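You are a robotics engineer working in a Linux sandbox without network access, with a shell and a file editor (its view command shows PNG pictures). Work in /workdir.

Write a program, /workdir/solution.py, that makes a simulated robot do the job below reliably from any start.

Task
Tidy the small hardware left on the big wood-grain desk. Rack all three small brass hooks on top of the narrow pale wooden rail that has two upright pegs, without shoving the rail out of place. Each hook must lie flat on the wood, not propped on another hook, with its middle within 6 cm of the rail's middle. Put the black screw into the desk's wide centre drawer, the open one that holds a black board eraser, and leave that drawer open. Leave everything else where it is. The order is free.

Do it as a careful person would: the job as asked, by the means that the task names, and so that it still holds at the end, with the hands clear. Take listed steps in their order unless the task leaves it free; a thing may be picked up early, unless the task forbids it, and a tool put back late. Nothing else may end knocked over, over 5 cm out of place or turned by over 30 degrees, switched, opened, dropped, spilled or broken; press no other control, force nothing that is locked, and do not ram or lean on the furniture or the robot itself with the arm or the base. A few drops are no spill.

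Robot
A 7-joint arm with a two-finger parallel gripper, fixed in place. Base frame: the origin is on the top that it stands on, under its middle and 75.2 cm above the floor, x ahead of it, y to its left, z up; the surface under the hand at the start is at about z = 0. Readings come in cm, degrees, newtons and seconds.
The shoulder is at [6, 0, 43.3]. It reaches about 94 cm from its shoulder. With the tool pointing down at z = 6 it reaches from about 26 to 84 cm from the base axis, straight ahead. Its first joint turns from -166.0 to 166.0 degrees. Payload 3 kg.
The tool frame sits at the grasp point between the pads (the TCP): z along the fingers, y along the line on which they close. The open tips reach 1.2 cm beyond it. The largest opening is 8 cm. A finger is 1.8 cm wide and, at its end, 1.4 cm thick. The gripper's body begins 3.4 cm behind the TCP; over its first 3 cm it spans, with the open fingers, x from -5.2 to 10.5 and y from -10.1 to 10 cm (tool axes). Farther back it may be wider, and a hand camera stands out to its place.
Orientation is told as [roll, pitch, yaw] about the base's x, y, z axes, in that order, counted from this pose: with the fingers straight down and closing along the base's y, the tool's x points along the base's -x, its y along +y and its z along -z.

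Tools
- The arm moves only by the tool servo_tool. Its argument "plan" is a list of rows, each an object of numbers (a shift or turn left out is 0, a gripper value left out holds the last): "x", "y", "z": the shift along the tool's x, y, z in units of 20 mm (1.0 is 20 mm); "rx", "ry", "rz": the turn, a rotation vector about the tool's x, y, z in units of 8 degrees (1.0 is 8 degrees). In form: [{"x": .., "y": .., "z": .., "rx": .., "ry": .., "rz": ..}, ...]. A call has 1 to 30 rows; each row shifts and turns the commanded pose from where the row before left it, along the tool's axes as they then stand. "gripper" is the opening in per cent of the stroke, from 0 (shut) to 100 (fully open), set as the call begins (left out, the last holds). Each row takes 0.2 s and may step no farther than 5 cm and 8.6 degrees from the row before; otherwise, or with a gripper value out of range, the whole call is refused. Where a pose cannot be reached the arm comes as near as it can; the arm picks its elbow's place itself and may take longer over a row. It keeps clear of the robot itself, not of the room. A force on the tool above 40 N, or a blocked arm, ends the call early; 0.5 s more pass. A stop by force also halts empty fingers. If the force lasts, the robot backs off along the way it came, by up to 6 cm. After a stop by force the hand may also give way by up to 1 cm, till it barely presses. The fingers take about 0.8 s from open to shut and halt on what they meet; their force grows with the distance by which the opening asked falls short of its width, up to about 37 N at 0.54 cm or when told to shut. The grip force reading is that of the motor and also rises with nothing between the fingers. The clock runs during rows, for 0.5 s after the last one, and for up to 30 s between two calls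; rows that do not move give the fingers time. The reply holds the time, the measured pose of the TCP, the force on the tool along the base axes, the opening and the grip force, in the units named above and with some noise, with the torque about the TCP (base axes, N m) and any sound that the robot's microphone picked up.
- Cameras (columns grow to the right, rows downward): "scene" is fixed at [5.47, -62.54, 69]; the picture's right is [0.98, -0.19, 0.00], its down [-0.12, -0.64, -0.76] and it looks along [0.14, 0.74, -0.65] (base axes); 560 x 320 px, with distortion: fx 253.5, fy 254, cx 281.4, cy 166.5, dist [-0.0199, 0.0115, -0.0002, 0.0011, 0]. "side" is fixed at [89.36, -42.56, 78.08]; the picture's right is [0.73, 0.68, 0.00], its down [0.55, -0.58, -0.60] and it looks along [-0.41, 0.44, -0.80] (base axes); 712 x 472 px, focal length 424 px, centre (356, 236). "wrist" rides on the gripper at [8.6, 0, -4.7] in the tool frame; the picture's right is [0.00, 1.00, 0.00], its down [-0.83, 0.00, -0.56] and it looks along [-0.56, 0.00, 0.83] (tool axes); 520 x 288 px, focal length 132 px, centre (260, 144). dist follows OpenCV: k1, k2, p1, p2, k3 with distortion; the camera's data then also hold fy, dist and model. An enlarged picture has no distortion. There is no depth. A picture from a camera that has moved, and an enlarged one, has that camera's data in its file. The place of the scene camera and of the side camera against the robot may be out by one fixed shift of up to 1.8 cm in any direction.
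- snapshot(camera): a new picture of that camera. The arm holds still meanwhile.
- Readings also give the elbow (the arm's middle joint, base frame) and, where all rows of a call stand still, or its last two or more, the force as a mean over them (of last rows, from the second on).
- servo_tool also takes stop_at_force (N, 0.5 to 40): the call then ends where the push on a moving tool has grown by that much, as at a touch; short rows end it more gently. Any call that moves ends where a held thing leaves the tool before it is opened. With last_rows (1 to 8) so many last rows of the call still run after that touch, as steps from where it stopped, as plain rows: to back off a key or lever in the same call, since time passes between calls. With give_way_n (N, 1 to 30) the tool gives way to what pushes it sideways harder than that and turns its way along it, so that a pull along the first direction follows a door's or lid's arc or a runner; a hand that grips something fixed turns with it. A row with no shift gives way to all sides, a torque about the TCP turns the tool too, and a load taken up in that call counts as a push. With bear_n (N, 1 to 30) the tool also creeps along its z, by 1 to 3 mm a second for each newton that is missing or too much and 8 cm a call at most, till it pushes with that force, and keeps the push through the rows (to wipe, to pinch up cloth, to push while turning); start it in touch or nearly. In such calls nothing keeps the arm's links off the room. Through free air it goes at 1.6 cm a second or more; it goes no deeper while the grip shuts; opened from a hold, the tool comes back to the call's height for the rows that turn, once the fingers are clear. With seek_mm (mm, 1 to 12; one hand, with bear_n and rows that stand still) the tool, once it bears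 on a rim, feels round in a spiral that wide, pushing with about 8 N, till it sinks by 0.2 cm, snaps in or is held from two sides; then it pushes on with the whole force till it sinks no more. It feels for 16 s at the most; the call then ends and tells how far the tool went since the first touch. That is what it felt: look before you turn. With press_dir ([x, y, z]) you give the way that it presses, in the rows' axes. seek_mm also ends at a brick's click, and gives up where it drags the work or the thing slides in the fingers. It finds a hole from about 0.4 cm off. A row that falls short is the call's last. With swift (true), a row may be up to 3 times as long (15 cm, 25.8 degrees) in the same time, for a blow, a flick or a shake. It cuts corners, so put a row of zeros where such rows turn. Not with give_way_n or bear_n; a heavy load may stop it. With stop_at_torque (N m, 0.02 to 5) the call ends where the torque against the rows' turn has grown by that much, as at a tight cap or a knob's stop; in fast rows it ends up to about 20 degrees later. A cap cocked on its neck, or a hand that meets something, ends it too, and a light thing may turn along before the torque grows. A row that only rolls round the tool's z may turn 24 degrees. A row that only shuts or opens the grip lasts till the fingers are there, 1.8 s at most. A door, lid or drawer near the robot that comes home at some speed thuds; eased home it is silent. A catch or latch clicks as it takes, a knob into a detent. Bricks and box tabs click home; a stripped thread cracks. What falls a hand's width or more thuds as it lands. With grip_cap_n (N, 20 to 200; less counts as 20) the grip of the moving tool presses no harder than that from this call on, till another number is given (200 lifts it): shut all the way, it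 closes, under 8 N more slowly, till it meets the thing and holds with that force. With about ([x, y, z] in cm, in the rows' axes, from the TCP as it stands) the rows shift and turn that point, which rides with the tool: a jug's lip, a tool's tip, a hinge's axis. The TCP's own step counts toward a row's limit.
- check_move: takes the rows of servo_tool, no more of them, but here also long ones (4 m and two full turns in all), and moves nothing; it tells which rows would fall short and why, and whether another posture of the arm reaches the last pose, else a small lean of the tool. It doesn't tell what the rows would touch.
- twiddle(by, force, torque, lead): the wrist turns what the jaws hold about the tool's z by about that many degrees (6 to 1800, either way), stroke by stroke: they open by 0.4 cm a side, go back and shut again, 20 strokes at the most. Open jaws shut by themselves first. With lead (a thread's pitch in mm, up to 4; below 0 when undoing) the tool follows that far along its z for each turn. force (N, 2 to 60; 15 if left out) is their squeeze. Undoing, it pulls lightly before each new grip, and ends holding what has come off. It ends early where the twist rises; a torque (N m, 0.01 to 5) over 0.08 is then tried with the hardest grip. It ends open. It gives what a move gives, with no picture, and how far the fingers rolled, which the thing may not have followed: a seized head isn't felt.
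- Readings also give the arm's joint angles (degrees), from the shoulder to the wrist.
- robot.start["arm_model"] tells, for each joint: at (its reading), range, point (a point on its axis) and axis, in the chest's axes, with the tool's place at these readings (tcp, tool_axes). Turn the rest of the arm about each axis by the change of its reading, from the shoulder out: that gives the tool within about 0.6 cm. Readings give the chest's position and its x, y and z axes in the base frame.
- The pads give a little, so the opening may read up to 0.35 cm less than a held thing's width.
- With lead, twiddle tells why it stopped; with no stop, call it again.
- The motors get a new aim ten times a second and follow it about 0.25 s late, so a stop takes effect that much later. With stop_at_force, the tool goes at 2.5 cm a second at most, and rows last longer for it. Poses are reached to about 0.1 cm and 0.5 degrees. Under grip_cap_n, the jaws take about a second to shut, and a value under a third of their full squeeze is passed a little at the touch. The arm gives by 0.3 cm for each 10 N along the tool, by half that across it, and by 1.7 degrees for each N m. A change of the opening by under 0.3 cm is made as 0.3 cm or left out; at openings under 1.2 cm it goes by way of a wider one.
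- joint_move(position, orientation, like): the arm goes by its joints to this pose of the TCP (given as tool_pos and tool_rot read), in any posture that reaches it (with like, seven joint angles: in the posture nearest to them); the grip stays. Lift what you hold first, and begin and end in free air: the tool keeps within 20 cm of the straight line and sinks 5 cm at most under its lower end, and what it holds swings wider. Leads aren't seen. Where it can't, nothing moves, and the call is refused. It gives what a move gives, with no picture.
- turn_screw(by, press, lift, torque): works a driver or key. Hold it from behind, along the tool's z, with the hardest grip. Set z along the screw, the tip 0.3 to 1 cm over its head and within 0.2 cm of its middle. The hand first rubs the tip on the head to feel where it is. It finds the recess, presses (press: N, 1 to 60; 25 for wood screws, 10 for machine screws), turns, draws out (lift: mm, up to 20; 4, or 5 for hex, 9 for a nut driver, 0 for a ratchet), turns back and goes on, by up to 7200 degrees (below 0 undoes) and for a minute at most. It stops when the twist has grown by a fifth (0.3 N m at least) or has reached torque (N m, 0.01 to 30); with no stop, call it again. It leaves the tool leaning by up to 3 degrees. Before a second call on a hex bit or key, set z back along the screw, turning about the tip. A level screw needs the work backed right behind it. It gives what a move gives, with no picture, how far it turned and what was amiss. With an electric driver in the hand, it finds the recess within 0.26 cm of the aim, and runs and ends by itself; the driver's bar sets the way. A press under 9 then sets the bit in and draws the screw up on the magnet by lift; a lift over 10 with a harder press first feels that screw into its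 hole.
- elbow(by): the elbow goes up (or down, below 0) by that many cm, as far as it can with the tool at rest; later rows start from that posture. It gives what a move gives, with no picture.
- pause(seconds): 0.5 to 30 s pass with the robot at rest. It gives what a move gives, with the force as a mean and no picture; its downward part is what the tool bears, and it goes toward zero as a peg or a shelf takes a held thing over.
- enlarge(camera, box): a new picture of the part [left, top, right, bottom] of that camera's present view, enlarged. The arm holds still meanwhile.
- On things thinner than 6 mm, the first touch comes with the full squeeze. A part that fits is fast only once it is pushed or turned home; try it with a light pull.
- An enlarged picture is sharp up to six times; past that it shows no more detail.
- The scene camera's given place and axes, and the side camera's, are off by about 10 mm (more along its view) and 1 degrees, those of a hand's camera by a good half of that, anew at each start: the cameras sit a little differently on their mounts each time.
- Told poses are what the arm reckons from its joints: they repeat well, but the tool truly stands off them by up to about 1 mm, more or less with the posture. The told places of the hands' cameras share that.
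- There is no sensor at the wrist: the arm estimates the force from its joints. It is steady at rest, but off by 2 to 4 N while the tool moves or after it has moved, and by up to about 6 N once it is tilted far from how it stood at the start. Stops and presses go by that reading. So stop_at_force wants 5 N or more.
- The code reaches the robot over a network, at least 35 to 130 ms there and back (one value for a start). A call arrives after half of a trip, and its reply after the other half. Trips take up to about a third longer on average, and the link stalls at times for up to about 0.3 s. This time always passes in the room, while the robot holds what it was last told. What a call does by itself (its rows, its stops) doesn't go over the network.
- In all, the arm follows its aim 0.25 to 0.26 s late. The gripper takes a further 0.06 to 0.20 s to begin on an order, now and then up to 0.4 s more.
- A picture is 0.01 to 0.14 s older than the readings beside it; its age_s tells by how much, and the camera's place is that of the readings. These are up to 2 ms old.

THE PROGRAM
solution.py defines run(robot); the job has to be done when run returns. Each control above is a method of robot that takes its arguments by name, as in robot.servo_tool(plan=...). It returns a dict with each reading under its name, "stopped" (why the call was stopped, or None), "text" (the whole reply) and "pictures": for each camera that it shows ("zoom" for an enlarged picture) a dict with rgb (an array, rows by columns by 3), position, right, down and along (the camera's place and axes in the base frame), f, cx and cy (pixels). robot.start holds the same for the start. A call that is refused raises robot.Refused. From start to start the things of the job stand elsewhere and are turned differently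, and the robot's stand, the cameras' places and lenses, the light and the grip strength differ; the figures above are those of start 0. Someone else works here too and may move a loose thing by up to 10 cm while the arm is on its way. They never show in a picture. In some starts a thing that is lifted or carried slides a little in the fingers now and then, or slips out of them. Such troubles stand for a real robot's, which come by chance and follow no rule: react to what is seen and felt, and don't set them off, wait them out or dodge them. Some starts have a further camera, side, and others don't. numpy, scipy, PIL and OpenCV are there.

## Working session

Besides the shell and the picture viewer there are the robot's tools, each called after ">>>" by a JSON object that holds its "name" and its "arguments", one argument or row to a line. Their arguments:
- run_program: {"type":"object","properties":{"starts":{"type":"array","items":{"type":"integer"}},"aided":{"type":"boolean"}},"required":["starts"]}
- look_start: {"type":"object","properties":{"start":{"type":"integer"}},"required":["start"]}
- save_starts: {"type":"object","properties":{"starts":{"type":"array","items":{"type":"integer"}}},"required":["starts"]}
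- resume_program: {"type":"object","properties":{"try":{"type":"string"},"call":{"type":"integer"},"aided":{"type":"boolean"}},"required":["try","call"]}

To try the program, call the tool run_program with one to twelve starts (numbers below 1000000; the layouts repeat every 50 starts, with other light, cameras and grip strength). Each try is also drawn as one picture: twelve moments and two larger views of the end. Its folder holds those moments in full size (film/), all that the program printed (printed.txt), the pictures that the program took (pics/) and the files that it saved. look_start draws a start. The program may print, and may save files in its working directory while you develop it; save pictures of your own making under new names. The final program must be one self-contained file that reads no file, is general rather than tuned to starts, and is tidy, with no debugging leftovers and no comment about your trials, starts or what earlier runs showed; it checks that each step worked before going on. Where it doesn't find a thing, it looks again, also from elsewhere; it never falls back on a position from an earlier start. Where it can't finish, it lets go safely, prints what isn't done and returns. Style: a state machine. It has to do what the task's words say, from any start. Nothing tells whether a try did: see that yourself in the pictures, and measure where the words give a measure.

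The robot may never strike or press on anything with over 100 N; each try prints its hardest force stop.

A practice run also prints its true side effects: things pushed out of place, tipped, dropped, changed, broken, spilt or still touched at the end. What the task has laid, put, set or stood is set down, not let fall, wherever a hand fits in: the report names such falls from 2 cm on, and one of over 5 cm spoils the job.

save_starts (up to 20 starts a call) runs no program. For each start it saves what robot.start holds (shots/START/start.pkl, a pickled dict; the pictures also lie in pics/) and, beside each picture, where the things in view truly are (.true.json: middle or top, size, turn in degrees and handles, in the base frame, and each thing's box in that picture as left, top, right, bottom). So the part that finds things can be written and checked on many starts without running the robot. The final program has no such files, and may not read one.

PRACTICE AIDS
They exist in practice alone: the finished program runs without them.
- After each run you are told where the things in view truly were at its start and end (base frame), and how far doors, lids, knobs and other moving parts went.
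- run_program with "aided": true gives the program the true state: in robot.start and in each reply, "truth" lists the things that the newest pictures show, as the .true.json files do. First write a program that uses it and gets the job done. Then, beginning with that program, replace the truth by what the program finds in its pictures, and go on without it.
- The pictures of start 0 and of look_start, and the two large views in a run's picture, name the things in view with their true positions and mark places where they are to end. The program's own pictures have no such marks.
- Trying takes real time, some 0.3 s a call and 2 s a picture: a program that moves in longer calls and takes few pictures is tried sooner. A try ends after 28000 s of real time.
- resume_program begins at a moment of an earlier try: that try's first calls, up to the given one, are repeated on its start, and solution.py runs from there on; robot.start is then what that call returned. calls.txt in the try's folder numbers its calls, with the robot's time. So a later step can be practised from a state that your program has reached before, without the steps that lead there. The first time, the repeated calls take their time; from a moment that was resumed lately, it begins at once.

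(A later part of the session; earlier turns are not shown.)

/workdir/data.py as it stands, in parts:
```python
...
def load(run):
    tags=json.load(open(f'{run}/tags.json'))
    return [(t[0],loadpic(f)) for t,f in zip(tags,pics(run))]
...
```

>>> {"name": "run_program", "arguments": {
  "starts": [40,41,42,43,44,45,46,47,48,49]
}}

```text
start 40: the program ran to its end; ended at 236 s after 140 calls; force stops 0; side effects: none; picture: runs/022_start40/film.png
truly, at the start (base frame, cm): cup hook middle [31.6, 37.0, 0.2], turned -81.0 degrees; dowel rail middle [26.3, 55.1, 1.5], turned 92.0 degrees; cup hook middle [33.5, 60.9, 0.2], turned -98.0 degrees; cup hook middle [18.9, 72.4, 0.2], turned 142.0 degrees; cabinet screw middle [27.7, 73.0, 0.5], turned 81.0 degrees; center drawer top [55.0, 40.0, -8.7], turned 90.0 degrees; left rail dowel middle [26.6, 47.1, 3.6], slid to 0.0 (shut 0.0, open 1.2); right rail dowel middle [26.0, 63.1, 3.6], slid to 0.0 (shut 0.0, open 1.2); AAA battery middle [28.0, 33.2, 0.5], turned 90.0 degrees
truly, at the end (base frame, cm): cup hook middle [26.4, 52.2, 3.2], turned 2.0 degrees; dowel rail middle [26.3, 55.1, 1.5], turned 92.0 degrees; cup hook middle [26.4, 58.7, 3.2], turned 2.0 degrees; cup hook middle [26.4, 55.6, 3.2], turned 2.0 degrees; cabinet screw middle [57.5, 39.3, -8.2], turned 0.0 degrees; center drawer top [55.0, 40.0, -8.7], turned 90.0 degrees; center drawer middle [52.7, 40.0, -8.2], slid to 24.0 (shut 0.0, open 30.0); left rail dowel middle [26.6, 47.1, 3.6], slid to 0.0 (shut 0.0, open 1.2); board eraser middle [57.0, 26.0, -7.2], turned 98.0 degrees; AAA battery middle [28.0, 33.2, 0.5], turned 90.0 degrees; right rail dowel middle [26.0, 63.1, 3.6], slid to 0.0 (shut 0.0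, open 1.2)
truly, parts that move: left rail dowel slides from 0 (shut) to 12 (open) mm: 0 at the start, 0 to 0 on the way, 0 at the end; right rail dowel slides from 0 (shut) to 12 (open) mm: 0 at the start, 0 to 0 on the way, 0 at the end; center drawer slides from 0 (shut) to 300 (open) mm: 240 at the start, 240 to 240 on the way, 240 at the end; right top drawer slides from 0 (shut) to 380 (open) mm: 98 at the start, 98 to 98 on the way, 98 at the end; right middle drawer slides from 0 (shut) to 380 (open) mm: 165 at the start, 165 to 165 on the way, 165 at the end
Done: three hooks on the rail, the screw in the drawer.

start 41: the program ran to its end; ended at 228 s after 142 calls; force stops 0; side effects: none; picture: runs/022_start41/film.png
truly, at the start (base frame, cm): cup hook middle [49.7, 5.3, 0.2], turned -56.0 degrees; dowel rail middle [41.7, 42.6, 1.5], turned 153.0 degrees; cup hook middle [55.3, 30.3, 0.2], turned -130.0 degrees; cup hook middle [68.7, 30.5, 0.2], turned -141.0 degrees; cabinet screw middle [62.4, 50.0, 0.5], turned 11.0 degrees; center drawer top [60.1, 3.5, -8.7], turned 45.0 degrees; left rail dowel middle [48.8, 39.0, 3.6], slid to 0.0 (shut 0.0, open 1.2); right rail dowel middle [34.5, 46.3, 3.6], slid to 0.0 (shut 0.0, open 1.2); AAA battery middle [36.1, 17.7, 0.5], turned 45.0 degrees
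truly, at the end (base frame, cm): cup hook middle [45.2, 40.9, 3.2], turned -117.0 degrees; dowel rail middle [41.7, 42.6, 1.5], turned 153.0 degrees; cup hook middle [38.7, 43.8, 3.2], turned -117.0 degrees; cup hook middle [42.0, 42.6, 3.2], turned -117.0 degrees; cabinet screw middle [61.2, 1.5, -8.2], turned 135.0 degrees; center drawer top [60.1, 3.5, -8.7], turned 45.0 degrees; center drawer middle [58.5, 5.2, -8.2], slid to 24.0 (shut 0.0, open 30.0); board eraser middle [51.6, -7.8, -7.2], turned 53.0 degrees
truly, parts that move: left rail dowel slides from 0 (shut) to 12 (open) mm: 0 at the start, 0 to 0 on the way, 0 at the end; right rail dowel slides from 0 (shut) to 12 (open) mm: 0 at the start, 0 to 0 on the way, 0 at the end; center drawer slides from 0 (shut) to 300 (open) mm: 240 at the start, 240 to 240 on the way, 240 at the end; right top drawer slides from 0 (shut) to 380 (open) mm: 98 at the start, 98 to 98 on the way, 98 at the end; right middle drawer slides from 0 (shut) to 380 (open) mm: 165 at the start, 165 to 165 on the way, 165 at the end
Done: three hooks on the rail, the screw in the drawer.

start 42: the program ran to its end; ended at 240 s after 143 calls; force stops 0; side effects: none; picture: runs/022_start42/film.png
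truly, at the start (base frame, cm): cup hook middle [42.5, 64.8, 0.2], turned 107.0 degrees; dowel rail middle [44.6, 40.4, 1.5], turned -135.0 degrees; cup hook middle [41.8, 45.6, 0.2], turned 71.0 degrees; cup hook middle [42.4, 29.5, 0.2], turned 121.0 degrees; cabinet screw middle [2.8, 31.3, 0.5], turned 119.0 degrees; center drawer top [17.7, 60.1, -8.7], turned -135.0 degrees; center drawer middle [19.3, 58.5, -8.2], slid to 24.0 (shut 0.0, open 30.0)
truly, at the end (base frame, cm): cup hook middle [47.2, 43.1, 3.2], turned -45.0 degrees; dowel rail middle [44.6, 40.4, 1.5], turned -135.0 degrees; cup hook middle [42.2, 38.1, 3.2], turned -47.0 degrees; cup hook middle [44.8, 40.5, 3.2], turned -45.0 degrees; cabinet screw middle [12.2, 66.8, -8.2], turned -45.0 degrees; center drawer top [17.7, 60.1, -8.7], turned -135.0 degrees; board eraser middle [26.1, 71.4, -7.2], turned -127.0 degrees; center drawer middle [19.3, 58.5, -8.2], slid to 24.0 (shut 0.0, open 30.0)
truly, parts that move: center drawer slides from 0 (shut) to 300 (open) mm: 240 at the start, 240 to 240 on the way, 240 at the end; left rail dowel slides from 0 (shut) to 12 (open) mm: 0 at the start, 0 to 0 on the way, 0 at the end; right rail dowel slides from 0 (shut) to 12 (open) mm: 0 at the start, 0 to 0 on the way, 0 at the end; right top drawer slides from 0 (shut) to 380 (open) mm: 98 at the start, 98 to 98 on the way, 98 at the end; right middle drawer slides from 0 (shut) to 380 (open) mm: 165 at the start, 165 to 165 on the way, 165 at the end; left top drawer slides from 0 (shut) to 380 (open) mm: 78 at the start, 78 to 78 on the way, 78 at the end; left middle drawer slides from 0 (shut) to 380 (open) mm: 170 at the start, 170 to 170 on the way, 170 at the end
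Done: three hooks on the rail, the screw in the drawer.

start 43: the program ran to its end; ended at 253 s after 144 calls; force stops 0; side effects: none; picture: runs/022_start43/film.png
truly, at the start (base frame, cm): cup hook middle [70.3, 45.8, 0.2], turned -91.0 degrees; dowel rail middle [57.2, 0.8, 1.5], turned -136.0 degrees; cup hook middle [52.1, 22.5, 0.2], turned 73.0 degrees; cabinet screw middle [36.8, -5.7, 0.5], turned -73.0 degrees; center drawer top [28.3, 56.6, -8.7], turned -135.0 degrees
truly, at the end (base frame, cm): cup hook middle [47.4, -0.3, 3.2], turned 133.0 degrees; dowel rail middle [49.7, 1.9, 1.5], turned -138.0 degrees; cabinet screw middle [25.5, 60.0, -8.3], turned 44.0 degrees; center drawer top [28.3, 56.6, -8.7], turned -135.0 degrees; board eraser middle [36.8, 67.9, -7.2], turned -127.0 degrees; center drawer middle [29.9, 54.9, -8.2], slid to 24.0 (shut 0.0, open 30.0)
truly, parts that move: center drawer slides from 0 (shut) to 300 (open) mm: 240 at the start, 240 to 240 on the way, 240 at the end; right rail dowel slides from 0 (shut) to 12 (open) mm: 0 at the start, 0 to 0 on the way, 0 at the end; left rail dowel slides from 0 (shut) to 12 (open) mm: 0 at the start, 0 to 0 on the way, 0 at the end; right top drawer slides from 0 (shut) to 380 (open) mm: 98 at the start, 98 to 98 on the way, 98 at the end; right middle drawer slides from 0 (shut) to 380 (open) mm: 165 at the start, 165 to 165 on the way, 165 at the end; left top drawer slides from 0 (shut) to 380 (open) mm: 78 at the start, 78 to 78 on the way, 78 at the end
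Done: three hooks on the rail, the screw in the drawer.

start 44: the program ran to its end; ended at 238 s after 149 calls; force stops 0; side effects: none; picture: runs/022_start44/film.png
truly, at the start (base frame, cm): cup hook middle [72.1, -7.6, 0.2], turned 139.0 degrees; dowel rail middle [49.3, -19.3, 1.5], turned -123.0 degrees; cup hook middle [59.3, 1.8, 0.2], turned -100.0 degrees; cup hook middle [43.0, 36.4, 0.2], turned -157.0 degrees; cabinet screw middle [38.1, 27.2, 0.5], turned 58.0 degrees; center drawer top [74.2, 17.7, -8.7], turned 135.0 degrees; left rail dowel middle [53.7, -12.6, 3.6], slid to 0.0 (shut 0.0, open 1.2); right rail dowel middle [44.9, -26.0, 3.6], slid to 0.0 (shut 0.0, open 1.2); AAA battery middle [68.4, -14.6, 0.5], turned 135.0 degrees; center drawer middle [72.6, 16.0, -8.2], slid to 24.0 (shut 0.0, open 30.0)
truly, at the end (base frame, cm): cup hook middle [47.5, -21.9, 3.2], turned 147.0 degrees; dowel rail middle [49.3, -19.3, 1.5], turned -123.0 degrees; cup hook middle [49.3, -19.2, 3.2], turned 146.0 degrees; cup hook middle [51.2, -16.3, 3.2], turned 147.0 degrees; cabinet screw middle [69.9, 24.9, -8.3], turned -135.0 degrees; center drawer top [74.2, 17.7, -8.7], turned 135.0 degrees; center drawer middle [72.6, 16.0, -8.2], slid to 24.0 (shut 0.0, open 30.0); board eraser middle [85.6, 9.2, -7.2], turned 143.0 degrees; AAA battery middle [68.4, -14.6, 0.5], turned 135.0 degrees
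truly, parts that move: left rail dowel slides from 0 (shut) to 12 (open) mm: 0 at the start, 0 to 0 on the way, 0 at the end; right rail dowel slides from 0 (shut) to 12 (open) mm: 0 at the start, 0 to 0 on the way, 0 at the end; center drawer slides from 0 (shut) to 300 (open) mm: 240 at the start, 240 to 240 on the way, 240 at the end; right top drawer slides from 0 (shut) to 380 (open) mm: 98 at the start, 98 to 98 on the way, 98 at the end; left top drawer slides from 0 (shut) to 380 (open) mm: 78 at the start, 78 to 78 on the way, 78 at the end; right middle drawer slides from 0 (shut) to 380 (open) mm: 165 at the start, 165 to 165 on the way, 165 at the end
Done: three hooks on the rail, the screw in the drawer.

start 45: the program ran to its end; ended at 220 s after 137 calls; force stops 0; side effects: none; picture: runs/022_start45/film.png
truly, at the start (base frame, cm): cup hook middle [46.5, 52.9, 0.2], turned 112.0 degrees; dowel rail middle [45.1, 34.1, 1.5], turned -143.0 degrees; cup hook middle [32.1, 37.6, 0.2], turned -148.0 degrees; cup hook middle [30.5, 24.4, 0.2], turned 138.0 degrees; cabinet screw middle [25.9, 38.4, 0.5], turned -173.0 degrees; center drawer top [28.3, 56.6, -8.7], turned -135.0 degrees; center drawer middle [29.9, 54.9, -8.2], slid to 24.0 (shut 0.0, open 30.0)
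truly, at the end (base frame, cm): cup hook middle [45.2, 33.9, 3.2], turned -52.0 degrees; dowel rail middle [45.1, 34.1, 1.5], turned -143.0 degrees; cup hook middle [42.9, 31.2, 3.2], turned -53.0 degrees; cup hook middle [48.1, 36.0, 3.2], turned -53.0 degrees; cabinet screw middle [23.5, 61.9, -8.2], turned 136.0 degrees; center drawer top [28.3, 56.6, -8.7], turned -135.0 degrees; board eraser middle [36.8, 67.9, -7.2], turned -127.0 degrees; center drawer middle [29.9, 54.9, -8.2], slid to 24.0 (shut 0.0, open 30.0)
truly, parts that move: center drawer slides from 0 (shut) to 300 (open) mm: 240 at the start, 240 to 240 on the way, 240 at the end; right rail dowel slides from 0 (shut) to 12 (open) mm: 0 at the start, 0 to 0 on the way, 0 at the end; left rail dowel slides from 0 (shut) to 12 (open) mm: 0 at the start, 0 to 0 on the way, 0 at the end; right top drawer slides from 0 (shut) to 380 (open) mm: 98 at the start, 98 to 98 on the way, 98 at the end
Done: three hooks on the rail, the screw in the drawer.

start 46: the program ran to its end; ended at 300 s after 183 calls; force stops 0; side effects: none; picture: runs/022_start46/film.png
truly, at the start (base frame, cm): cup hook middle [91.0, 10.1, 0.2], turned 142.0 degrees; dowel rail middle [59.4, -20.8, 1.5], turned 155.0 degrees; cup hook middle [74.5, -4.3, 0.2], turned -44.0 degrees; cup hook middle [51.7, 2.1, 0.2], turned 89.0 degrees; cabinet screw middle [46.8, -3.2, 0.5], turned 175.0 degrees; right rail dowel middle [52.1, -17.5, 3.6], slid to 0.0 (shut 0.0, open 1.2); left rail dowel middle [66.7, -24.2, 3.6], slid to 0.0 (shut 0.0, open 1.2); center drawer middle [55.0, 17.6, -8.2], slid to 24.0 (shut 0.0, open 30.0); board eraser middle [69.0, 22.0, -7.2], turned -172.0 degrees; AAA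 battery middle [91.0, -7.0, 0.5], turned 180.0 degrees
truly, at the end (base frame, cm): cup hook middle [59.8, -20.8, 3.2], turned 65.0 degrees; dowel rail middle [59.4, -20.8, 1.5], turned 155.0 degrees; cup hook middle [62.7, -22.3, 3.2], turned 65.0 degrees; cup hook middle [56.7, -19.5, 3.2], turned 65.0 degrees; cabinet screw middle [55.5, 22.6, -8.2], turned 90.0 degrees; center drawer top [55.0, 20.0, -8.7], turned 180.0 degrees; board eraser middle [69.0, 22.0, -7.2], turned -172.0 degrees; center drawer middle [55.0, 17.6, -8.2], slid to 24.0 (shut 0.0, open 30.0)
truly, parts that move: right rail dowel slides from 0 (shut) to 12 (open) mm: 0 at the start, 0 to 0 on the way, 0 at the end; left rail dowel slides from 0 (shut) to 12 (open) mm: 0 at the start, 0 to 0 on the way, 0 at the end; center drawer slides from 0 (shut) to 300 (open) mm: 240 at the start, 240 to 240 on the way, 240 at the end; left top drawer slides from 0 (shut) to 380 (open) mm: 78 at the start, 78 to 78 on the way, 78 at the end; left middle drawer slides from 0 (shut) to 380 (open) mm: 170 at the start, 170 to 170 on the way, 170 at the end
Done: three hooks on the rail, the screw in the drawer.

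start 47: the program ran to its end; ended at 234 s after 142 calls; force stops 2, the hardest at 40 N; side effects: none; picture: runs/022_start47/film.png
truly, at the start (base frame, cm): cup hook middle [55.1, 5.0, 0.2], turned -125.0 degrees; dowel rail middle [49.7, 44.9, 1.5], turned -147.0 degrees; cup hook middle [43.3, 17.7, 0.2], turned 20.0 degrees; cup hook middle [78.8, 26.2, 0.2], turned 62.0 degrees; cabinet screw middle [61.3, 18.6, 0.5], turned 11.0 degrees; center drawer top [74.2, -3.6, -8.7], turned 45.0 degrees; AAA battery middle [35.0, 4.6, 0.5], turned 45.0 degrees; board eraser middle [65.8, -14.9, -7.2], turned 53.0 degrees; center drawer middle [72.6, -1.9, -8.2], slid to 24.0 (shut 0.0, open 30.0)
truly, at the end (base frame, cm): cup hook middle [47.0, 43.3, 3.2], turned 123.0 degrees; dowel rail middle [49.7, 44.9, 1.5], turned -147.0 degrees; cup hook middle [52.6, 46.9, 3.2], turned 124.0 degrees; cup hook middle [49.6, 45.1, 3.2], turned 123.0 degrees; cabinet screw middle [75.5, -5.4, -8.2], turned 135.0 degrees; center drawer top [74.2, -3.6, -8.7], turned 45.0 degrees; center drawer middle [72.6, -1.9, -8.2], slid to 24.0 (shut 0.0, open 30.0); board eraser middle [65.8, -14.9, -7.2], turned 53.0 degrees
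truly, parts that move: center drawer slides from 0 (shut) to 300 (open) mm: 240 at the start, 240 to 240 on the way, 240 at the end; left rail dowel slides from 0 (shut) to 12 (open) mm: 0 at the start, 0 to 0 on the way, 0 at the end; right rail dowel slides from 0 (shut) to 12 (open) mm: 0 at the start, 0 to 0 on the way, 0 at the end; right top drawer slides from 0 (shut) to 380 (open) mm: 98 at the start, 98 to 98 on the way, 98 at the end
Done: three hooks on the rail, the screw in the drawer.

start 48: the program ran to its end; ended at 279 s after 154 calls; force stops 0; side effects: none; picture: runs/022_start48/film.png
truly, at the start (base frame, cm): cup hook middle [34.4, 45.1, 0.2], turned -98.0 degrees; dowel rail middle [50.7, 17.9, 1.5], turned -77.0 degrees; cup hook middle [35.4, 26.6, 0.2], turned 81.0 degrees; cup hook middle [27.7, 25.9, 0.2], turned -69.0 degrees; cabinet screw middle [24.5, 11.6, 0.5], turned 140.0 degrees; center drawer top [21.2, 49.5, -8.7], turned -135.0 degrees; left rail dowel middle [48.9, 25.7, 3.6], slid to 0.0 (shut 0.0, open 1.2); right rail dowel middle [52.4, 10.1, 3.6], slid to 0.0 (shut 0.0, open 1.2); AAA battery middle [51.1, 41.2, 0.5], turned -135.0 degrees
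truly, at the end (base frame, cm): cup hook middle [50.8, 17.9, 3.2], turned 13.0 degrees; dowel rail middle [50.7, 17.9, 1.5], turned -77.0 degrees; cup hook middle [51.5, 14.6, 3.2], turned 13.0 degrees; cup hook middle [50.0, 21.3, 3.2], turned 13.0 degrees; cabinet screw middle [16.6, 54.9, -8.2], turned 135.0 degrees; center drawer top [21.2, 49.5, -8.7], turned -135.0 degrees; left rail dowel middle [49.0, 25.7, 3.6], slid to 0.0 (shut 0.0, open 1.2); right rail dowel middle [52.4, 10.1, 3.6], slid to 0.0 (shut 0.0, open 1.2); AAA battery middle [51.1, 41.2, 0.5], turned -135.0 degrees
truly, parts that move: left rail dowel slides from 0 (shut) to 12 (open) mm: 0 at the start, 0 to 0 on the way, 0 at the end; right rail dowel slides from 0 (shut) to 12 (open) mm: 0 at the start, 0 to 0 on the way, 0 at the end; center drawer slides from 0 (shut) to 300 (open) mm: 240 at the start, 240 to 240 on the way, 240 at the end; right top drawer slides from 0 (shut) to 380 (open) mm: 98 at the start, 98 to 98 on the way, 98 at the end; right middle drawer slides from 0 (shut) to 380 (open) mm: 165 at the start, 165 to 165 on the way, 165 at the end
Done: three hooks on the rail, the screw in the drawer.

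start 49: the program ran to its end; ended at 237 s after 143 calls; force stops 0; side effects: none; picture: runs/022_start49/film.png
truly, at the start (base frame, cm): cup hook middle [53.4, 62.2, 0.2], turned -30.0 degrees; dowel rail middle [58.5, 30.3, 1.5], turned 135.0 degrees; cup hook middle [65.4, 35.8, 0.2], turned 60.0 degrees; cup hook middle [32.4, 32.7, 0.2], turned -144.0 degrees; cabinet screw middle [51.8, 15.7, 0.5], turned 69.0 degrees; center drawer top [21.2, 49.5, -8.7], turned -135.0 degrees; left rail dowel middle [64.2, 24.6, 3.6], slid to 0.0 (shut 0.0, open 1.2); right rail dowel middle [52.9, 35.9, 3.6], slid to 0.0 (shut 0.0, open 1.2)
truly, at the end (base frame, cm): cup hook middle [58.5, 30.5, 3.2], turned -135.0 degrees; dowel rail middle [58.5, 30.3, 1.5], turned 135.0 degrees; cup hook middle [56.0, 33.1, 3.2], turned 45.0 degrees; cup hook middle [60.8, 28.0, 3.2], turned -135.0 degrees; cabinet screw middle [15.3, 55.9, -8.2], turned 135.0 degrees; center drawer top [21.2, 49.5, -8.7], turned -135.0 degrees; board eraser middle [29.7, 60.8, -7.2], turned -127.0 degrees; center drawer middle [22.8, 47.8, -8.2], slid to 24.0 (shut 0.0, open 30.0)
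truly, parts that move: left rail dowel slides from 0 (shut) to 12 (open) mm: 0 at the start, 0 to 0 on the way, 0 at the end; right rail dowel slides from 0 (shut) to 12 (open) mm: 0 at the start, 0 to 0 on the way, 0 at the end; center drawer slides from 0 (shut) to 300 (open) mm: 240 at the start, 240 to 240 on the way, 240 at the end; left top drawer slides from 0 (shut) to 380 (open) mm: 78 at the start, 78 to 78 on the way, 78 at the end; left middle drawer slides from 0 (shut) to 380 (open) mm: 170 at the start, 170 to 170 on the way, 170 at the end
Done: three hooks on the rail, the screw in the drawer.
```

View /workdir/runs/022_start43/film.png

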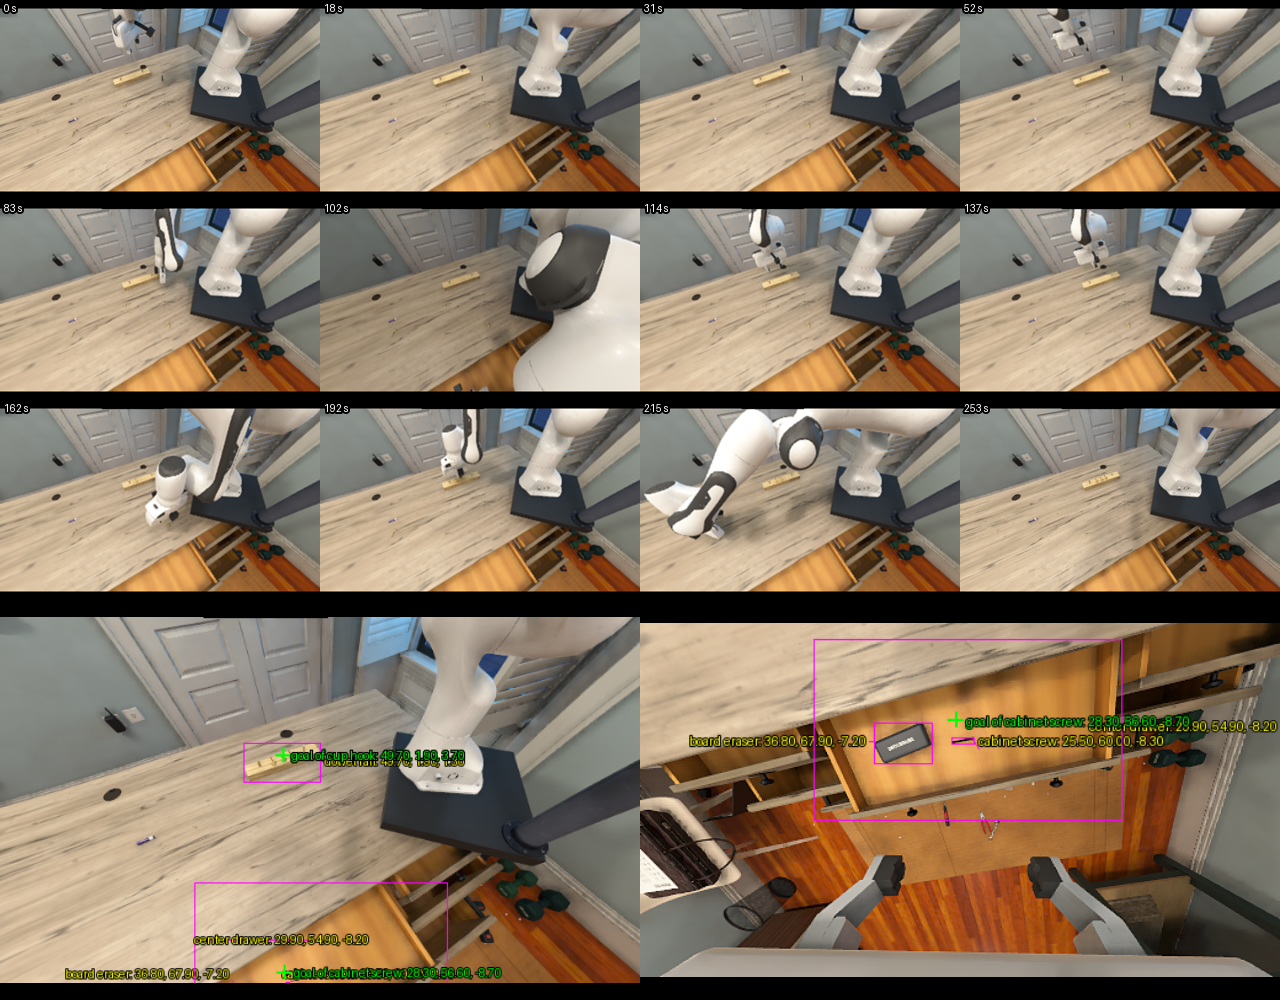

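```bash
cd /workdir && ls runs/022_start43 runs/022_start43/film; ls runs/022_start43/pics | tail -12; cat runs/022_start43/printed.txt; tail -12 runs/022_start43/calls.txt | cut -c1-200; echo; grep -n -i "force\|stop" runs/022_start47/calls.txt | cut -c1-260 | head -30
```

```text
runs/022_start43:
calls.txt
film
film.png
pics
printed.txt
solution.py

runs/022_start43/film:
00_0s.png
01_18s.png
02_31s.png
03_52s.png
04_83s.png
05_102s.png
06_114s.png
07_137s.png
08_162s.png
09_192s.png
10_215s.png
11_253s.png
127_zoom.json
127_zoom.png
139_zoom.json
139_zoom.png
144_zoom.json
144_zoom.png
156_zoom.json
156_zoom.png
168_zoom.json
168_zoom.png
172_zoom.json
172_zoom.png
Done: three hooks on the rail, the screw in the drawer.
133 237.3 s servo_tool
134 238.1 s servo_tool
135 239.1 s servo_tool
136 240.5 s servo_tool
137 241.9 s servo_tool
138 243.5 s servo_tool
139 243.6 s enlarge
140 245.6 s servo_tool
141 248.9 s joint_move
142 250.6 s servo_tool
143 250.7 s enlarge
144 252.9 s servo_tool
```

View /workdir/runs/022_start43/pics/168_zoom.png

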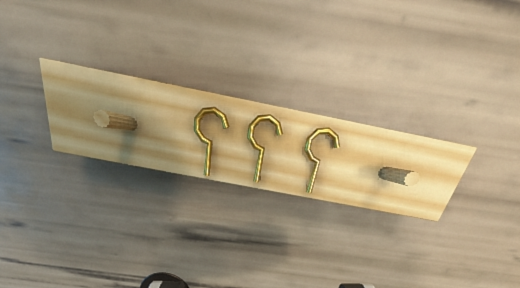

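```bash
cd /workdir && cat runs/022_start43/pics/168_zoom.json; echo; cmp solution.py runs/022_start43/solution.py && echo same; sed -n 20,50p runs/022_start43/calls.txt | tr '\n' ';'
```

```text
{"position": [49.82, 1.71, 15.27], "right": [0.607, 0.7947, 0.0005], "down": [0.7502, -0.5733, 0.3293], "along": [0.262, -0.1995, -0.9442], "f": 197.2, "cx": 254.0, "cy": 214.7, "age_s": 0.021}
same
20 29.1 s enlarge;21 30.9 s servo_tool;22 31.0 s enlarge;23 34.4 s joint_move;24 36.1 s servo_tool;25 36.2 s enlarge;26 38.0 s joint_move;27 39.0 s servo_tool;28 39.1 s enlarge;29 42.1 s joint_move;30 43.1 s servo_tool;31 43.2 s snapshot;32 46.6 s servo_tool;33 46.7 s snapshot;34 52.0 s joint_move;35 53.2 s servo_tool;36 53.3 s enlarge;37 55.0 s servo_tool;38 55.0 s enlarge;39 56.8 s servo_tool;40 56.9 s enlarge;41 72.0 s servo_tool;42 72.1 s enlarge;43 73.0 s check_move;44 74.0 s servo_tool;45 77.4 s servo_tool;46 78.4 s servo_tool;47 81.7 s servo_tool;48 83.1 s servo_tool;49 84.3 s servo_tool;50 85.9 s servo_tool;
```

```bash
cd /workdir && python - <<'E'
import json, numpy as np
c=json.load(open('runs/022_start43/pics/168_zoom.json'))
P=np.array(c['position']);A=np.column_stack([c['right'],c['down'],c['along']])
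def on(px,z):
    r=A@np.array([(px[0]-c['cx'])/c['f'],(px[1]-c['cy'])/c['f'],1]);return (P+r*(z-P[2])/r[2])[:2]
mid=(on((52,150),3)+on((40,58),3)+on((477,148),3)+on((439,220),3))/4
print('rail middle by picture',mid.round(1))
for a,b in (((207,175),(211,107)),((257,181),(265,115)),((310,192),(324,128))):
    p=(on(a,3.2)+on(b,3.2))/2;print(p.round(1),np.linalg.norm(p-mid).round(1))
E
cat runs/022_start47/calls.txt | tr '\n' ';' | sed 's/servo_tool/sv/g'; echo; ls runs/022_start47/film
```

```text
rail middle by picture [50.3  2.1]
[48.1 -0.2] 3.2
[50.2  1.9] 0.2
[52.8  4.1] 3.2
1 3.4 s sv;2 3.4 s snapshot;3 6.6 s sv;4 6.7 s snapshot;5 9.9 s sv;6 9.9 s snapshot;7 13.1 s sv;8 13.2 s snapshot;9 16.0 s sv;10 16.1 s snapshot;11 20.0 s joint_move;12 20.9 s sv;13 21.0 s enlarge;14 23.6 s joint_move;15 24.6 s sv;16 24.6 s enlarge;17 27.5 s joint_move;18 28.5 s sv;19 28.6 s enlarge;20 30.3 s sv;21 30.4 s enlarge;22 33.6 s joint_move;23 34.6 s sv;24 34.7 s enlarge;25 36.4 s joint_move;26 37.4 s sv;27 37.4 s enlarge;28 40.0 s sv;29 40.1 s snapshot;30 43.3 s joint_move;31 44.3 s sv;32 44.4 s snapshot;33 49.0 s sv;34 49.0 s enlarge;35 61.3 s sv;36 63.6 s joint_move;37 64.8 s sv;38 64.9 s enlarge;39 65.4 s check_move;40 66.9 s sv;41 70.3 s sv;42 71.2 s sv;43 74.8 s sv;44 76.0 s sv;45 77.1 s sv;46 78.7 s sv;47 79.5 s check_move;48 83.8 s sv;49 83.9 s snapshot;50 85.7 s sv;51 87.6 s sv;52 88.6 s sv;53 92.2 s sv;54 93.0 s sv;55 94.0 s sv;56 95.8 s sv;57 97.1 s sv;58 98.6 s sv;59 98.6 s enlarge;60 102.5 s joint_move;61 103.7 s sv;62 103.8 s enlarge;63 105.7 s sv;64 108.1 s joint_move;65 109.3 s sv;66 109.4 s enlarge;67 110.0 s check_move;68 111.5 s sv;69 114.8 s sv;70 115.8 s sv;71 119.3 s sv;72 120.7 s sv;73 121.8 s sv;74 123.4 s sv;75 127.2 s sv;76 127.3 s enlarge;77 128.5 s check_move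;78 130.4 s sv;79 133.2 s sv;80 134.2 s sv;81 137.9 s sv;82 138.6 s sv;83 139.6 s sv;84 141.0 s sv;85 142.3 s sv;86 143.8 s sv;87 143.8 s enlarge;88 145.8 s sv;89 147.5 s joint_move;90 148.7 s sv;91 148.8 s enlarge;92 149.3 s check_move;93 150.3 s sv;94 153.6 s sv;95 154.6 s sv;96 158.4 s sv;97 159.8 s sv;98 161.0 s sv;99 162.6 s sv;100 165.2 s sv;101 165.3 s enlarge;102 166.4 s check_move;103 167.9 s sv;104 170.2 s sv;105 171.2 s sv;106 174.7 s sv;107 175.4 s sv;108 176.4 s sv;109 177.8 s sv;110 179.2 s sv;111 180.8 s sv;112 180.9 s enlarge;113 182.8 s sv;114 185.6 s joint_move;115 186.8 s sv;116 186.9 s enlarge;117 187.5 s check_move;118 189.7 s sv;119 193.1 s sv;120 194.0 s sv;121 197.2 s sv;122 198.6 s sv;123 199.8 s sv;124 201.4 s sv;125 204.3 s sv;126 204.4 s enlarge;127 205.5 s check_move;128 211.1 s sv;129 212.9 s sv;130 213.9 s sv;131 217.6 s sv;132 218.3 s sv;133 219.3 s sv;134 220.7 s sv;135 222.1 s sv;136 223.5 s sv;137 223.6 s enlarge;138 225.4 s sv;139 230.1 s joint_move;140 231.1 s sv;141 231.2 s enlarge;142 233.5 s sv;
00_0s.png
01_20s.png
02_34s.png
03_61s.png
04_84s.png
05_99s.png
06_116s.png
07_130s.png
08_154s.png
09_181s.png
10_204s.png
11_234s.png
```

```bash
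cd /workdir && grep -n "^class Arm" solution.py; sed -n '/^class Arm/,$p' solution.py | head -420
```

```text
977:class Arm:
class Arm:
    def __init__(self, robot):
        self.robot, self.reading = robot, robot.start
        self.held_width = None

    @property
    def pose(self):
        axes = Rotation.from_euler("xyz", self.reading["tool_rot"], degrees=True).as_matrix()
        return pose_from(self.reading["tool_pos"], axes @ TOOL_DOWN)

    @property
    def holding(self):
        return self.held_width is not None

    @property
    def twisted(self):
        """Whether the upper arm or the forearm has rolled far out of the plain posture."""
        angles = self.reading["joint angles"]
        return abs(angles[2]) > 60 or abs(angles[4]) > 75

    def path(self, stops, step=4.8):
        poses = [self.pose]
        for stop in stops:
            poses.extend(leg(poses[-1], stop, step))
        return poses

    def can_reach(self, *stops):
        poses = self.path(stops)
        picks = np.unique(np.linspace(0, len(poses) - 1, min(len(poses), 31)).round().astype(int))
        text = self.robot.check_move(plan=rows_between([poses[k] for k in picks]))["text"]
        return "fall short" not in text

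    def servo(self, rows, **options):
        """Run rows; tells whether they were stopped early."""
        for first in range(0, len(rows), 30):
            self.reading = self.robot.servo_tool(plan=rows[first:first + 30], **options)
            width = self.reading["grip_width"]
            if self.holding and width < min(0.5 * self.held_width, self.held_width - 0.1):
                self.held_width = width if width > EMPTY_WIDTH else None
                raise Hindered if self.holding else Slipped
            if self.reading["stopped"]:
                return True
        return False

    def go(self, *stops, opening=None):
        options = {} if opening is None else dict(gripper=100 * opening / FULL_OPENING)
        stopped = self.servo(rows_between(self.path(stops)) + [{}], **options)
        if stopped and self.holding:
            self.servo([{}] * 4)
        if stopped or np.linalg.norm(self.pose[:3] - stops[-1][:3]) > 3.0:
            raise Hindered

    def travel(self, pose, lowest=CARRY_HEIGHT):
        """Go up, across and down to a pose."""
        here = self.pose
        far = np.linalg.norm(pose[:2] - here[:2]) > 25 or abs(spin_of(pose) - spin_of(here)) > 100
        if (far or self.twisted) and not self.holding:
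            self.swing_to(pose if pose[2] >= SWING_HEIGHT else into_reach(pose, SWING_HEIGHT))
        self.go(*self.climb(self.pose, lowest), *self.climb(pose, lowest)[::-1], pose)

    def swing_to(self, pose):
        """Go by the joints, high over the desk, into the plain posture for this pose."""
        if self.pose[2] < SWING_HEIGHT - 0.5:
            blocked = self.servo(rows_between(self.path(self.climb(self.pose, SWING_HEIGHT))) + [{}])
            if blocked and self.pose[2] < STAND.top + 2.0:
                raise Hindered
        orientation = Rotation.from_matrix(axes_of(pose) @ TOOL_DOWN).as_euler("xyz", degrees=True)
        try:
            self.reading = self.robot.joint_move(position=pose[:3].tolist(), orientation=orientation.tolist(),
                                                 like=posture(pose).tolist())
        except self.robot.Refused:
            self.go(pose)
        if self.reading["stopped"]:
            raise Hindered

    @staticmethod
    def climb(pose, z):
        """Stops that lead from the pose up to at least height z."""
        rises = [rise for rise in (1.5, 3.0, 6.0) if pose[2] + rise < min(z, CARRY_HEIGHT)]
        return [above(pose, rise) for rise in rises + [z - pose[2]] if rise > 0.2]

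    def set_opening(self, opening):
        self.held_width = None
        self.servo([{}], gripper=100 * opening / FULL_OPENING)

    def close_on(self, width):
        """Shut the fingers; tells whether they hold something about this wide."""
        for _ in range(3):
            if not self.servo([dict(z=-0.025), {}], gripper=0):
                break
        self.servo([{}] * 3)
        felt = self.reading["grip_width"]
        self.held_width = felt if max(EMPTY_WIDTH, width - 0.45) < felt < width + 0.45 else None
        return self.holding

    def feel_along(self, stops, step, force):
        """Move in small steps till the push on the tool grows by this force; tells whether it did."""
        return self.servo(rows_between(self.path(stops, step)), stop_at_force=force)

    def touch_down(self, pose, early=0.0):
        """Lower the hand till it feels something; returns how far over the pose that was, or None."""
        near = early + 0.6
        stops = [above(pose, rise) for rise in (6.0, 3.0, 1.5) if near + 0.3 < rise < self.pose[2] - pose[2] - 0.3]
        touched = self.feel_along(stops + [above(pose, near)], step=1.0, force=10)
        for _ in range(2):
            if not touched and self.pose[2] < pose[2] + near + 0.4:
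                self.go(above(pose, near))
            end = np.array([*(self.pose[:2] if touched else pose[:2]), 0.0, *pose[3:]])
            end[2] = max(pose[2] - 0.7, self.pose[2] - 3.5)
            level = [] if touched else [pose + (0, 0, 0.25, 0, 0, 0)]
            touched = self.feel_along(level + [end], step=0.06, force=5)
            if not touched or self.pose[2] < pose[2] + early + 0.25:
                break
        return self.pose[2] - pose[2] if touched else None


class Camera:
    """The camera on the hand."""

    def __init__(self, arm, scene):
        self.arm, self.scene, self.mount = arm, scene, Mount()
        self.lens = {key: arm.robot.start["pictures"]["wrist"][key] for key in ("rgb", "f", "cx", "cy")}
        self.size = np.array(self.lens["rgb"].shape[1::-1])

    def pixels(self, pose, points):
        """Where points would be in a picture taken at this pose."""
        axes = axes_of(pose)
        right, down, along = (axes @ LENS_AXES).T
        told = dict(position=pose[:3] + axes @ LENS, right=right, down=down, along=along)
        return View({**self.lens, **told}, self.mount).pixels(points)

    def look(self, points=None):
        """A whole picture, or an enlarged one of these points."""
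        picture = None
        if points is not None:
            pixels = self.pixels(self.arm.pose, points)
            low, high = np.clip(pixels.min(axis=0) - 3, 0, self.size), np.clip(pixels.max(axis=0) + 3, 0, self.size)
            if (high - low).min() > 10 and ((high - low) / self.size).max() < 0.9:
                box = [*low.tolist(), *high.tolist()]
                picture = self.arm.robot.enlarge(camera="wrist", box=box)["pictures"]["zoom"]
        if picture is None:
            picture = self.arm.robot.snapshot(camera="wrist")["pictures"]["wrist"]
        return View(picture, self.mount, self.arm.reading["grip_width"], self.arm.holding)

    def vantage(self, points, z, spins=range(-90, 181, 10)):
        """The pose at height z from which the points are seen best, clear of the fingers."""
        centre, now = (points.max(axis=0) + points.min(axis=0)) / 2, spin_of(self.arm.pose)
        window = np.array([(8, 5), (self.size[0] - 8, 145 if self.arm.holding else 175)])
        stand = Obstacles([STAND], np.zeros((0, 3)), 0.0)
        poses, costs = [], []
        for spin, pitch in itertools.product(spins, (0, -15)):
            pose = make_pose(centre, z, azimuth(centre) + spin, pitch)
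            lens = axes_of(pose) @ LENS
            pose[:2] -= lens[:2] + unit(pose[3]) * (z + lens[2] - centre[2]) * np.tan(np.radians(15 + pitch))
            pose = into_reach(pose, z)
            pixels = self.pixels(pose, points)
            outside = np.maximum(np.maximum(window[0] - pixels, pixels - window[1]), 0).sum(axis=1).mean()
            aside = np.linalg.norm((pose[:3] + lens - centre)[:2]) / (z + lens[2] - centre[2])
            held_past_edge = self.arm.holding and not on_desk(self.scene.drawer.edge, pose, 3.0)
            poses.append(pose)
            costs.append(0.3 * outside + 3 * aside + 3 * (np.ptp(pixels, axis=0) / self.size).max()
                         + 0.003 * abs(spin - now) + 2.0 * held_past_edge + strain(pose))
        best = next(ranked(costs, lambda k: stand.crowding(poses[k], FULL_OPENING)), None)
        if best is None:
            raise Hindered
        return poses[best]

    def inspect(self, points, z, lowest=CARRY_HEIGHT):
        """Go where the points are seen best, and take an enlarged picture of them."""
        self.arm.travel(self.vantage(points, z), lowest)
        return self.look(points)


# ---------------------------------------------------------------------------- what is known of the desk

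def box_points(frame, half, z):
    return at_height(frame.place(corners((-np.array(half), half))), z)


class Scene:
    def __init__(self):
        self.drawer, self.rail, self.parts = None, None, []
        self.screw_fell = False     # then it is to be set down by hand, even if it lies in the drawer

    def blocks(self):
        edge, length = self.drawer.edge, self.drawer.length

        def block(x, y, half, top):
            return Block(Frame(edge.place([x, y]), edge.yaw), np.array(half), top)

        blocks = [STAND, self.drawer.eraser,
                  block(-DESK_DEPTH / 2, 0, (DESK_DEPTH / 2, DESK_HALF), 0.0),
                  block(length / 2, 0, (length / 2, DRAWER_HALF), DRAWER_FLOOR),
                  block(length + 3.0, 0, (3.0, DRAWER_HALF + 2), DRAWER_FRONT)]
        blocks += [block(length / 2, side * (DRAWER_HALF + 10), (length / 2, 10), DRAWER_SIDE) for side in (-1, 1)]
        if self.rail:
            blocks.append(Block(self.rail, RAIL_HALF, RAIL_TOP))
            blocks += [Block(Frame(self.rail.place([s, 0]), self.rail.yaw), np.full(2, PEG_RADIUS), PEG_TOP)
                       for s in (-PEG_SPACING, PEG_SPACING)]
        return blocks

    def obstacles(self, level, but=None, clutter=np.zeros((0, 3))):
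        wires = [at_height(part.wire, part.level + part.shape.thickness) for part in self.parts if part is not but]
        return Obstacles(self.blocks(), np.vstack(wires + [clutter]), level)

    def zone(self, view, places, level, overhang=1.0):
        """Which places on a level belong to the surface there and aren't hidden by a higher one."""
        def crossing(z):
            eye = view.position
            return places + (eye[:2] - places) * (z - level) / (eye[2] - level)

        def over_rail(points, margin):
            return (np.abs(self.rail.local(points)) < RAIL_HALF + margin).all(axis=-1)

        if level == RAIL_TOP:
            zone = over_rail(places, 0.1)
            for z in np.linspace(RAIL_TOP, PEG_TOP, 8):
                zone &= np.linalg.norm(np.abs(self.rail.local(crossing(z))) - (PEG_SPACING, 0), axis=-1) > 0.6
            return zone
        if level == 0:
            zone = on_desk(self.drawer.edge, places, -overhang) & (radius(places) < 92)
            zone &= STAND.distance(at_height(places, 0.0)) > 0
        else:
            x, y = np.moveaxis(self.drawer.edge.local(places), -1, 0)
            zone = (x < self.drawer.length - 0.4) & (np.abs(y) < DRAWER_HALF - 0.5)
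            zone &= ~on_desk(self.drawer.edge, crossing(0.0), -0.3)
            for z in (level, ERASER_TOP):
                zone &= self.drawer.eraser.distance(at_height(crossing(z), z)) > 0.2
        for z in (0.0, 1.0, 2.0, RAIL_TOP):
            zone &= ~over_rail(crossing(z), 0.2)
        return zone

    def borne(self, part):
        """Whether the part could lie there; a line along the edge of the rail or the desk is a shadow."""
        if part.level == RAIL_TOP:
            return (np.abs(self.rail.local(part.xy)) < RAIL_HALF - 0.4).all()
        return part.level != 0 or on_desk(self.drawer.edge, part.xy, 0.9)

    def sightings(self, view, grid, zone, level):
        """The parts, faint ones too, that the view shows within a zone of the grid."""
        return [part for shape in (HOOK, SCREW) for part in find_parts(view, shape, grid, zone, level)
                if self.borne(part)]

    def observe(self, view, frame, half, cell, levels, trust=1.0):
        """Replace what is known of the parts within a region by what the view shows there."""
        grid = Grid(frame.xy, half, cell, frame.yaw)
        for level in levels:
            zone = self.zone(view, grid.places(), level) & view.from_above(grid, level)[1]
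            if zone.sum() * cell ** 2 < 8.0:
                continue
            least = trust * (0.85 if level == RAIL_TOP else 1.0)
            found = distinct([part for part in self.sightings(view, grid, zone, level)
                              if part.score >= least * part.shape.sure or self.expected(part)])

            def outdated(part):
                in_view = ndimage.map_coordinates(zone, grid.index(part.wire).T, order=0).mean()
                return (in_view > (0.7 if level == RAIL_TOP else 0.99)
                        or any(np.linalg.norm(part.xy - new.xy) < 1.5 for new in found))

            self.parts = found + [part for part in self.parts if part.level != level or not outdated(part)]

    def expected(self, part):
        """Whether such a part is known to have been laid there, so that a faint sight of it will do."""
        return any(p.shape is part.shape and p.level == part.level != 0 and np.linalg.norm(p.xy - part.xy) < 1.0
                   for p in self.parts)

    def move_rail(self, rail):
        """Take the rail's new place; what lay on it has to be seen anew if that has changed."""
        if self.rail and np.linalg.norm(rail.xy - self.rail.xy) > 1.0:
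            self.parts = [part for part in self.parts if part.level != RAIL_TOP]
        self.rail = rail

    def on_rail(self):
        return [part for part in self.parts if part.level == RAIL_TOP]

    def in_place(self, part):
        if part.shape is SCREW:
            return part.level == DRAWER_FLOOR
        return (part.level == RAIL_TOP and np.linalg.norm(part.xy - self.rail.xy) < RACKED_LIMIT
                and np.abs(self.rail.local(part.wire)[:, 1]).max() < RAIL_HALF[1] + 0.15
                and all(distances(part.wire, other.wire).min() > 0.27 for other in self.on_rail() if other is not part))

    def missing(self, shape):
        """How many parts of this shape aren't known to be in their place."""
        return max((3 if shape is HOOK else 1) - sum(self.in_place(p) for p in self.parts if p.shape is shape), 0)

    def wanted(self, part):
        """Whether the part still has to be picked up."""
        if self.in_place(part):
            return part.shape is SCREW and self.screw_fell
        return self.missing(part.shape) > 0


# ---------------------------------------------------------------------------- the job

class State(Enum):
    FIND_DRAWER = auto()
    SURVEY = auto()
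    CHOOSE = auto()
    LOCATE = auto()
    SEARCH = auto()
    PULL = auto()
    PICK = auto()
    RACK = auto()
    STOW = auto()
    CHECK_RAIL = auto()
    CHECK_DRAWER = auto()
    RECOVER = auto()
    FINISH = auto()


VISIT_LIMITS = {State.FIND_DRAWER: 4, State.SURVEY: 5, State.LOCATE: 45, State.PICK: 30, State.RECOVER: 8,
                State.CHOOSE: 90}


class Job:
    """The state machine: each state's method does one step, checks it and names the next state."""

    def __init__(self, robot):
        self.arm, self.scene = Arm(robot), Scene()
        self.camera = Camera(self.arm, self.scene)
        self.visits = Counter()
        self.early_views = []       # wide views that the camera is calibrated on
        self.calibrated = False
        self.drawer_view = None
        self.target = None          # the part being worked on
        self.hold = None            # how it is to be, or is, held
        self.way_to_pull = None     # how it is to be drawn nearer
        self.last_seen = None       # where to search for it
        self.failures = []          # where parts lay that couldn't be picked
        self.bad_poses = []         # poses that weren't reached, or at which a pick or a setting down failed
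        self.checked = set()        # the checks made since a part was last touched

    def run(self):
        state = State.FIND_DRAWER
        while state is not State.FINISH:
            self.visits[state] += 1
            if self.visits[state] > VISIT_LIMITS.get(state, 99):
                break
            try:
                state = getattr(self, state.name.lower())()
            except Slipped:
                self.scene.screw_fell |= self.hold.part.shape is SCREW
                self.last_seen, state = self.arm.pose[:2], State.SEARCH
            except (Hindered, self.arm.robot.Refused):
                state = State.RECOVER
        self.finish()

    def find_drawer(self):
        """Look all round from high up, then measure the drawer from above the desk's edge."""
        here, attempt = self.arm.pose, self.visits[State.FIND_DRAWER] - 1
        spot = within_radii(here, 38.0, 50.0 - 4 * attempt)
        views = []
        for spin in (-90, 0, 90, 180)[::1 if spin_of(here) < 45 else -1]:
            self.arm.go(make_pose(spot, 50.0 + 3 * attempt, azimuth(spot) + spin), opening=FULL_OPENING)
            views.append(self.camera.look())
        self.early_views += views
        edge = rough_edge(views)
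        if edge is None:
            return State.FIND_DRAWER
        region = box_points(Frame(edge.place([10.0, 0.0]), edge.yaw), (18.0, 42.0), DRAWER_FRONT)
        self.arm.travel(self.camera.vantage(region, 33.0 + 4 * attempt))
        self.drawer_view = self.camera.look()
        self.early_views.append(self.drawer_view)
        self.scene.drawer = find_drawer(self.drawer_view, edge)
        return State.SURVEY if self.scene.drawer else State.FIND_DRAWER

    def scan_desk(self, attempt):
        """Pictures of all of the desk that is in reach, in other and smaller pieces at each attempt."""
        places = Grid(SHOULDER, 90.0, 3.0).places().reshape(-1, 2)
        places = places[on_desk(self.scene.drawer.edge, places, -3.0) & (STAND.distance(at_height(places, 0.0)) > 0)]
        tiles = []
        for inner, outer, count, way in ((12, 52, 3 + attempt, -1), (52, 90, 5 + 2 * attempt, 1)):
            sector = np.floor((azimuth(places) + 120) / 240 * count)
            for k in range(count)[::way]:
                cell = places[(radius(places) >= inner) & (radius(places) < outer) & (sector == k)]
                if len(cell) >= 6:
                    spot, height = within_radii(cell.mean(axis=0), 34.0, 62.0), max(52.0 - 6 * attempt, 40.0)
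                    self.arm.travel(lens_pose(spot, height, azimuth(spot), -15))
                    tiles.append(self.camera.look(at_height(cell, 0.0)))
        return tiles

    def calibrate_camera(self, spot, tiles):
        """Add low views of a spot from two sides, fit the camera's mount, and measure the drawer anew."""
        for spins in (range(-60, 21, 10), range(100, 171, 10)):
            self.arm.travel(self.camera.vantage(box_points(Frame(spot, 0.0), (8, 8), 0.0), 21.0, spins))
            self.early_views.append(self.camera.look())
        self.calibrated = calibrate(self.camera.mount, self.early_views + tiles) >= 30
        self.scene.drawer = find_drawer(self.drawer_view, self.scene.drawer.edge) or self.scene.drawer

    def survey(self):
        """Find the rail and the loose parts."""
        attempt, scene = self.visits[State.SURVEY] - 1, self.scene
        tiles = self.scan_desk(attempt)
        rail = rough_rail(tiles + self.early_views[:4] * (attempt == 0), Grid((30.0, 0.0), (70.0, 95.0), 0.5),
                          scene.drawer.edge)
        if rail is None:
            return State.SURVEY
        scene.move_rail(rail)
        if not self.calibrated:
            self.calibrate_camera(rail.xy, tiles)
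        if not (self.calibrated or attempt) or not self.measure_rail():
            return State.SURVEY
        scene.parts = [part for part in scene.parts if part.level != 0]
        for tile in tiles:
            grid = Grid(*tile.footprint(0.0), 0.14)
            scene.parts += scene.sightings(tile, grid, scene.zone(tile, grid.places(), 0.0), 0.0)
        scene.parts = distinct(scene.parts)
        self.checked = {State.CHECK_RAIL}
        return State.CHECK_DRAWER if attempt else State.CHOOSE

    def measure_rail(self, lowest=CARRY_HEIGHT):
        """Measure the rail and what lies on it, from higher up if it isn't where it was."""
        scene = self.scene
        for z, spread in ((lowest + 0.5, 1.5), (20.0, 12.0), (lowest + 4.0, 2.5), (30.0, 20.0), (lowest + 6.0, 3.0)):
            view = self.camera.inspect(box_points(scene.rail, RAIL_HALF + spread, RAIL_TOP), z, lowest)
            if spread > 5:
                rail = rough_rail([view], Grid(scene.rail.xy, RAIL_HALF[0] + spread + 6, 0.3), scene.drawer.edge)
                scene.move_rail(rail or scene.rail)
            elif rail := fit_rail(view, scene.rail):
```

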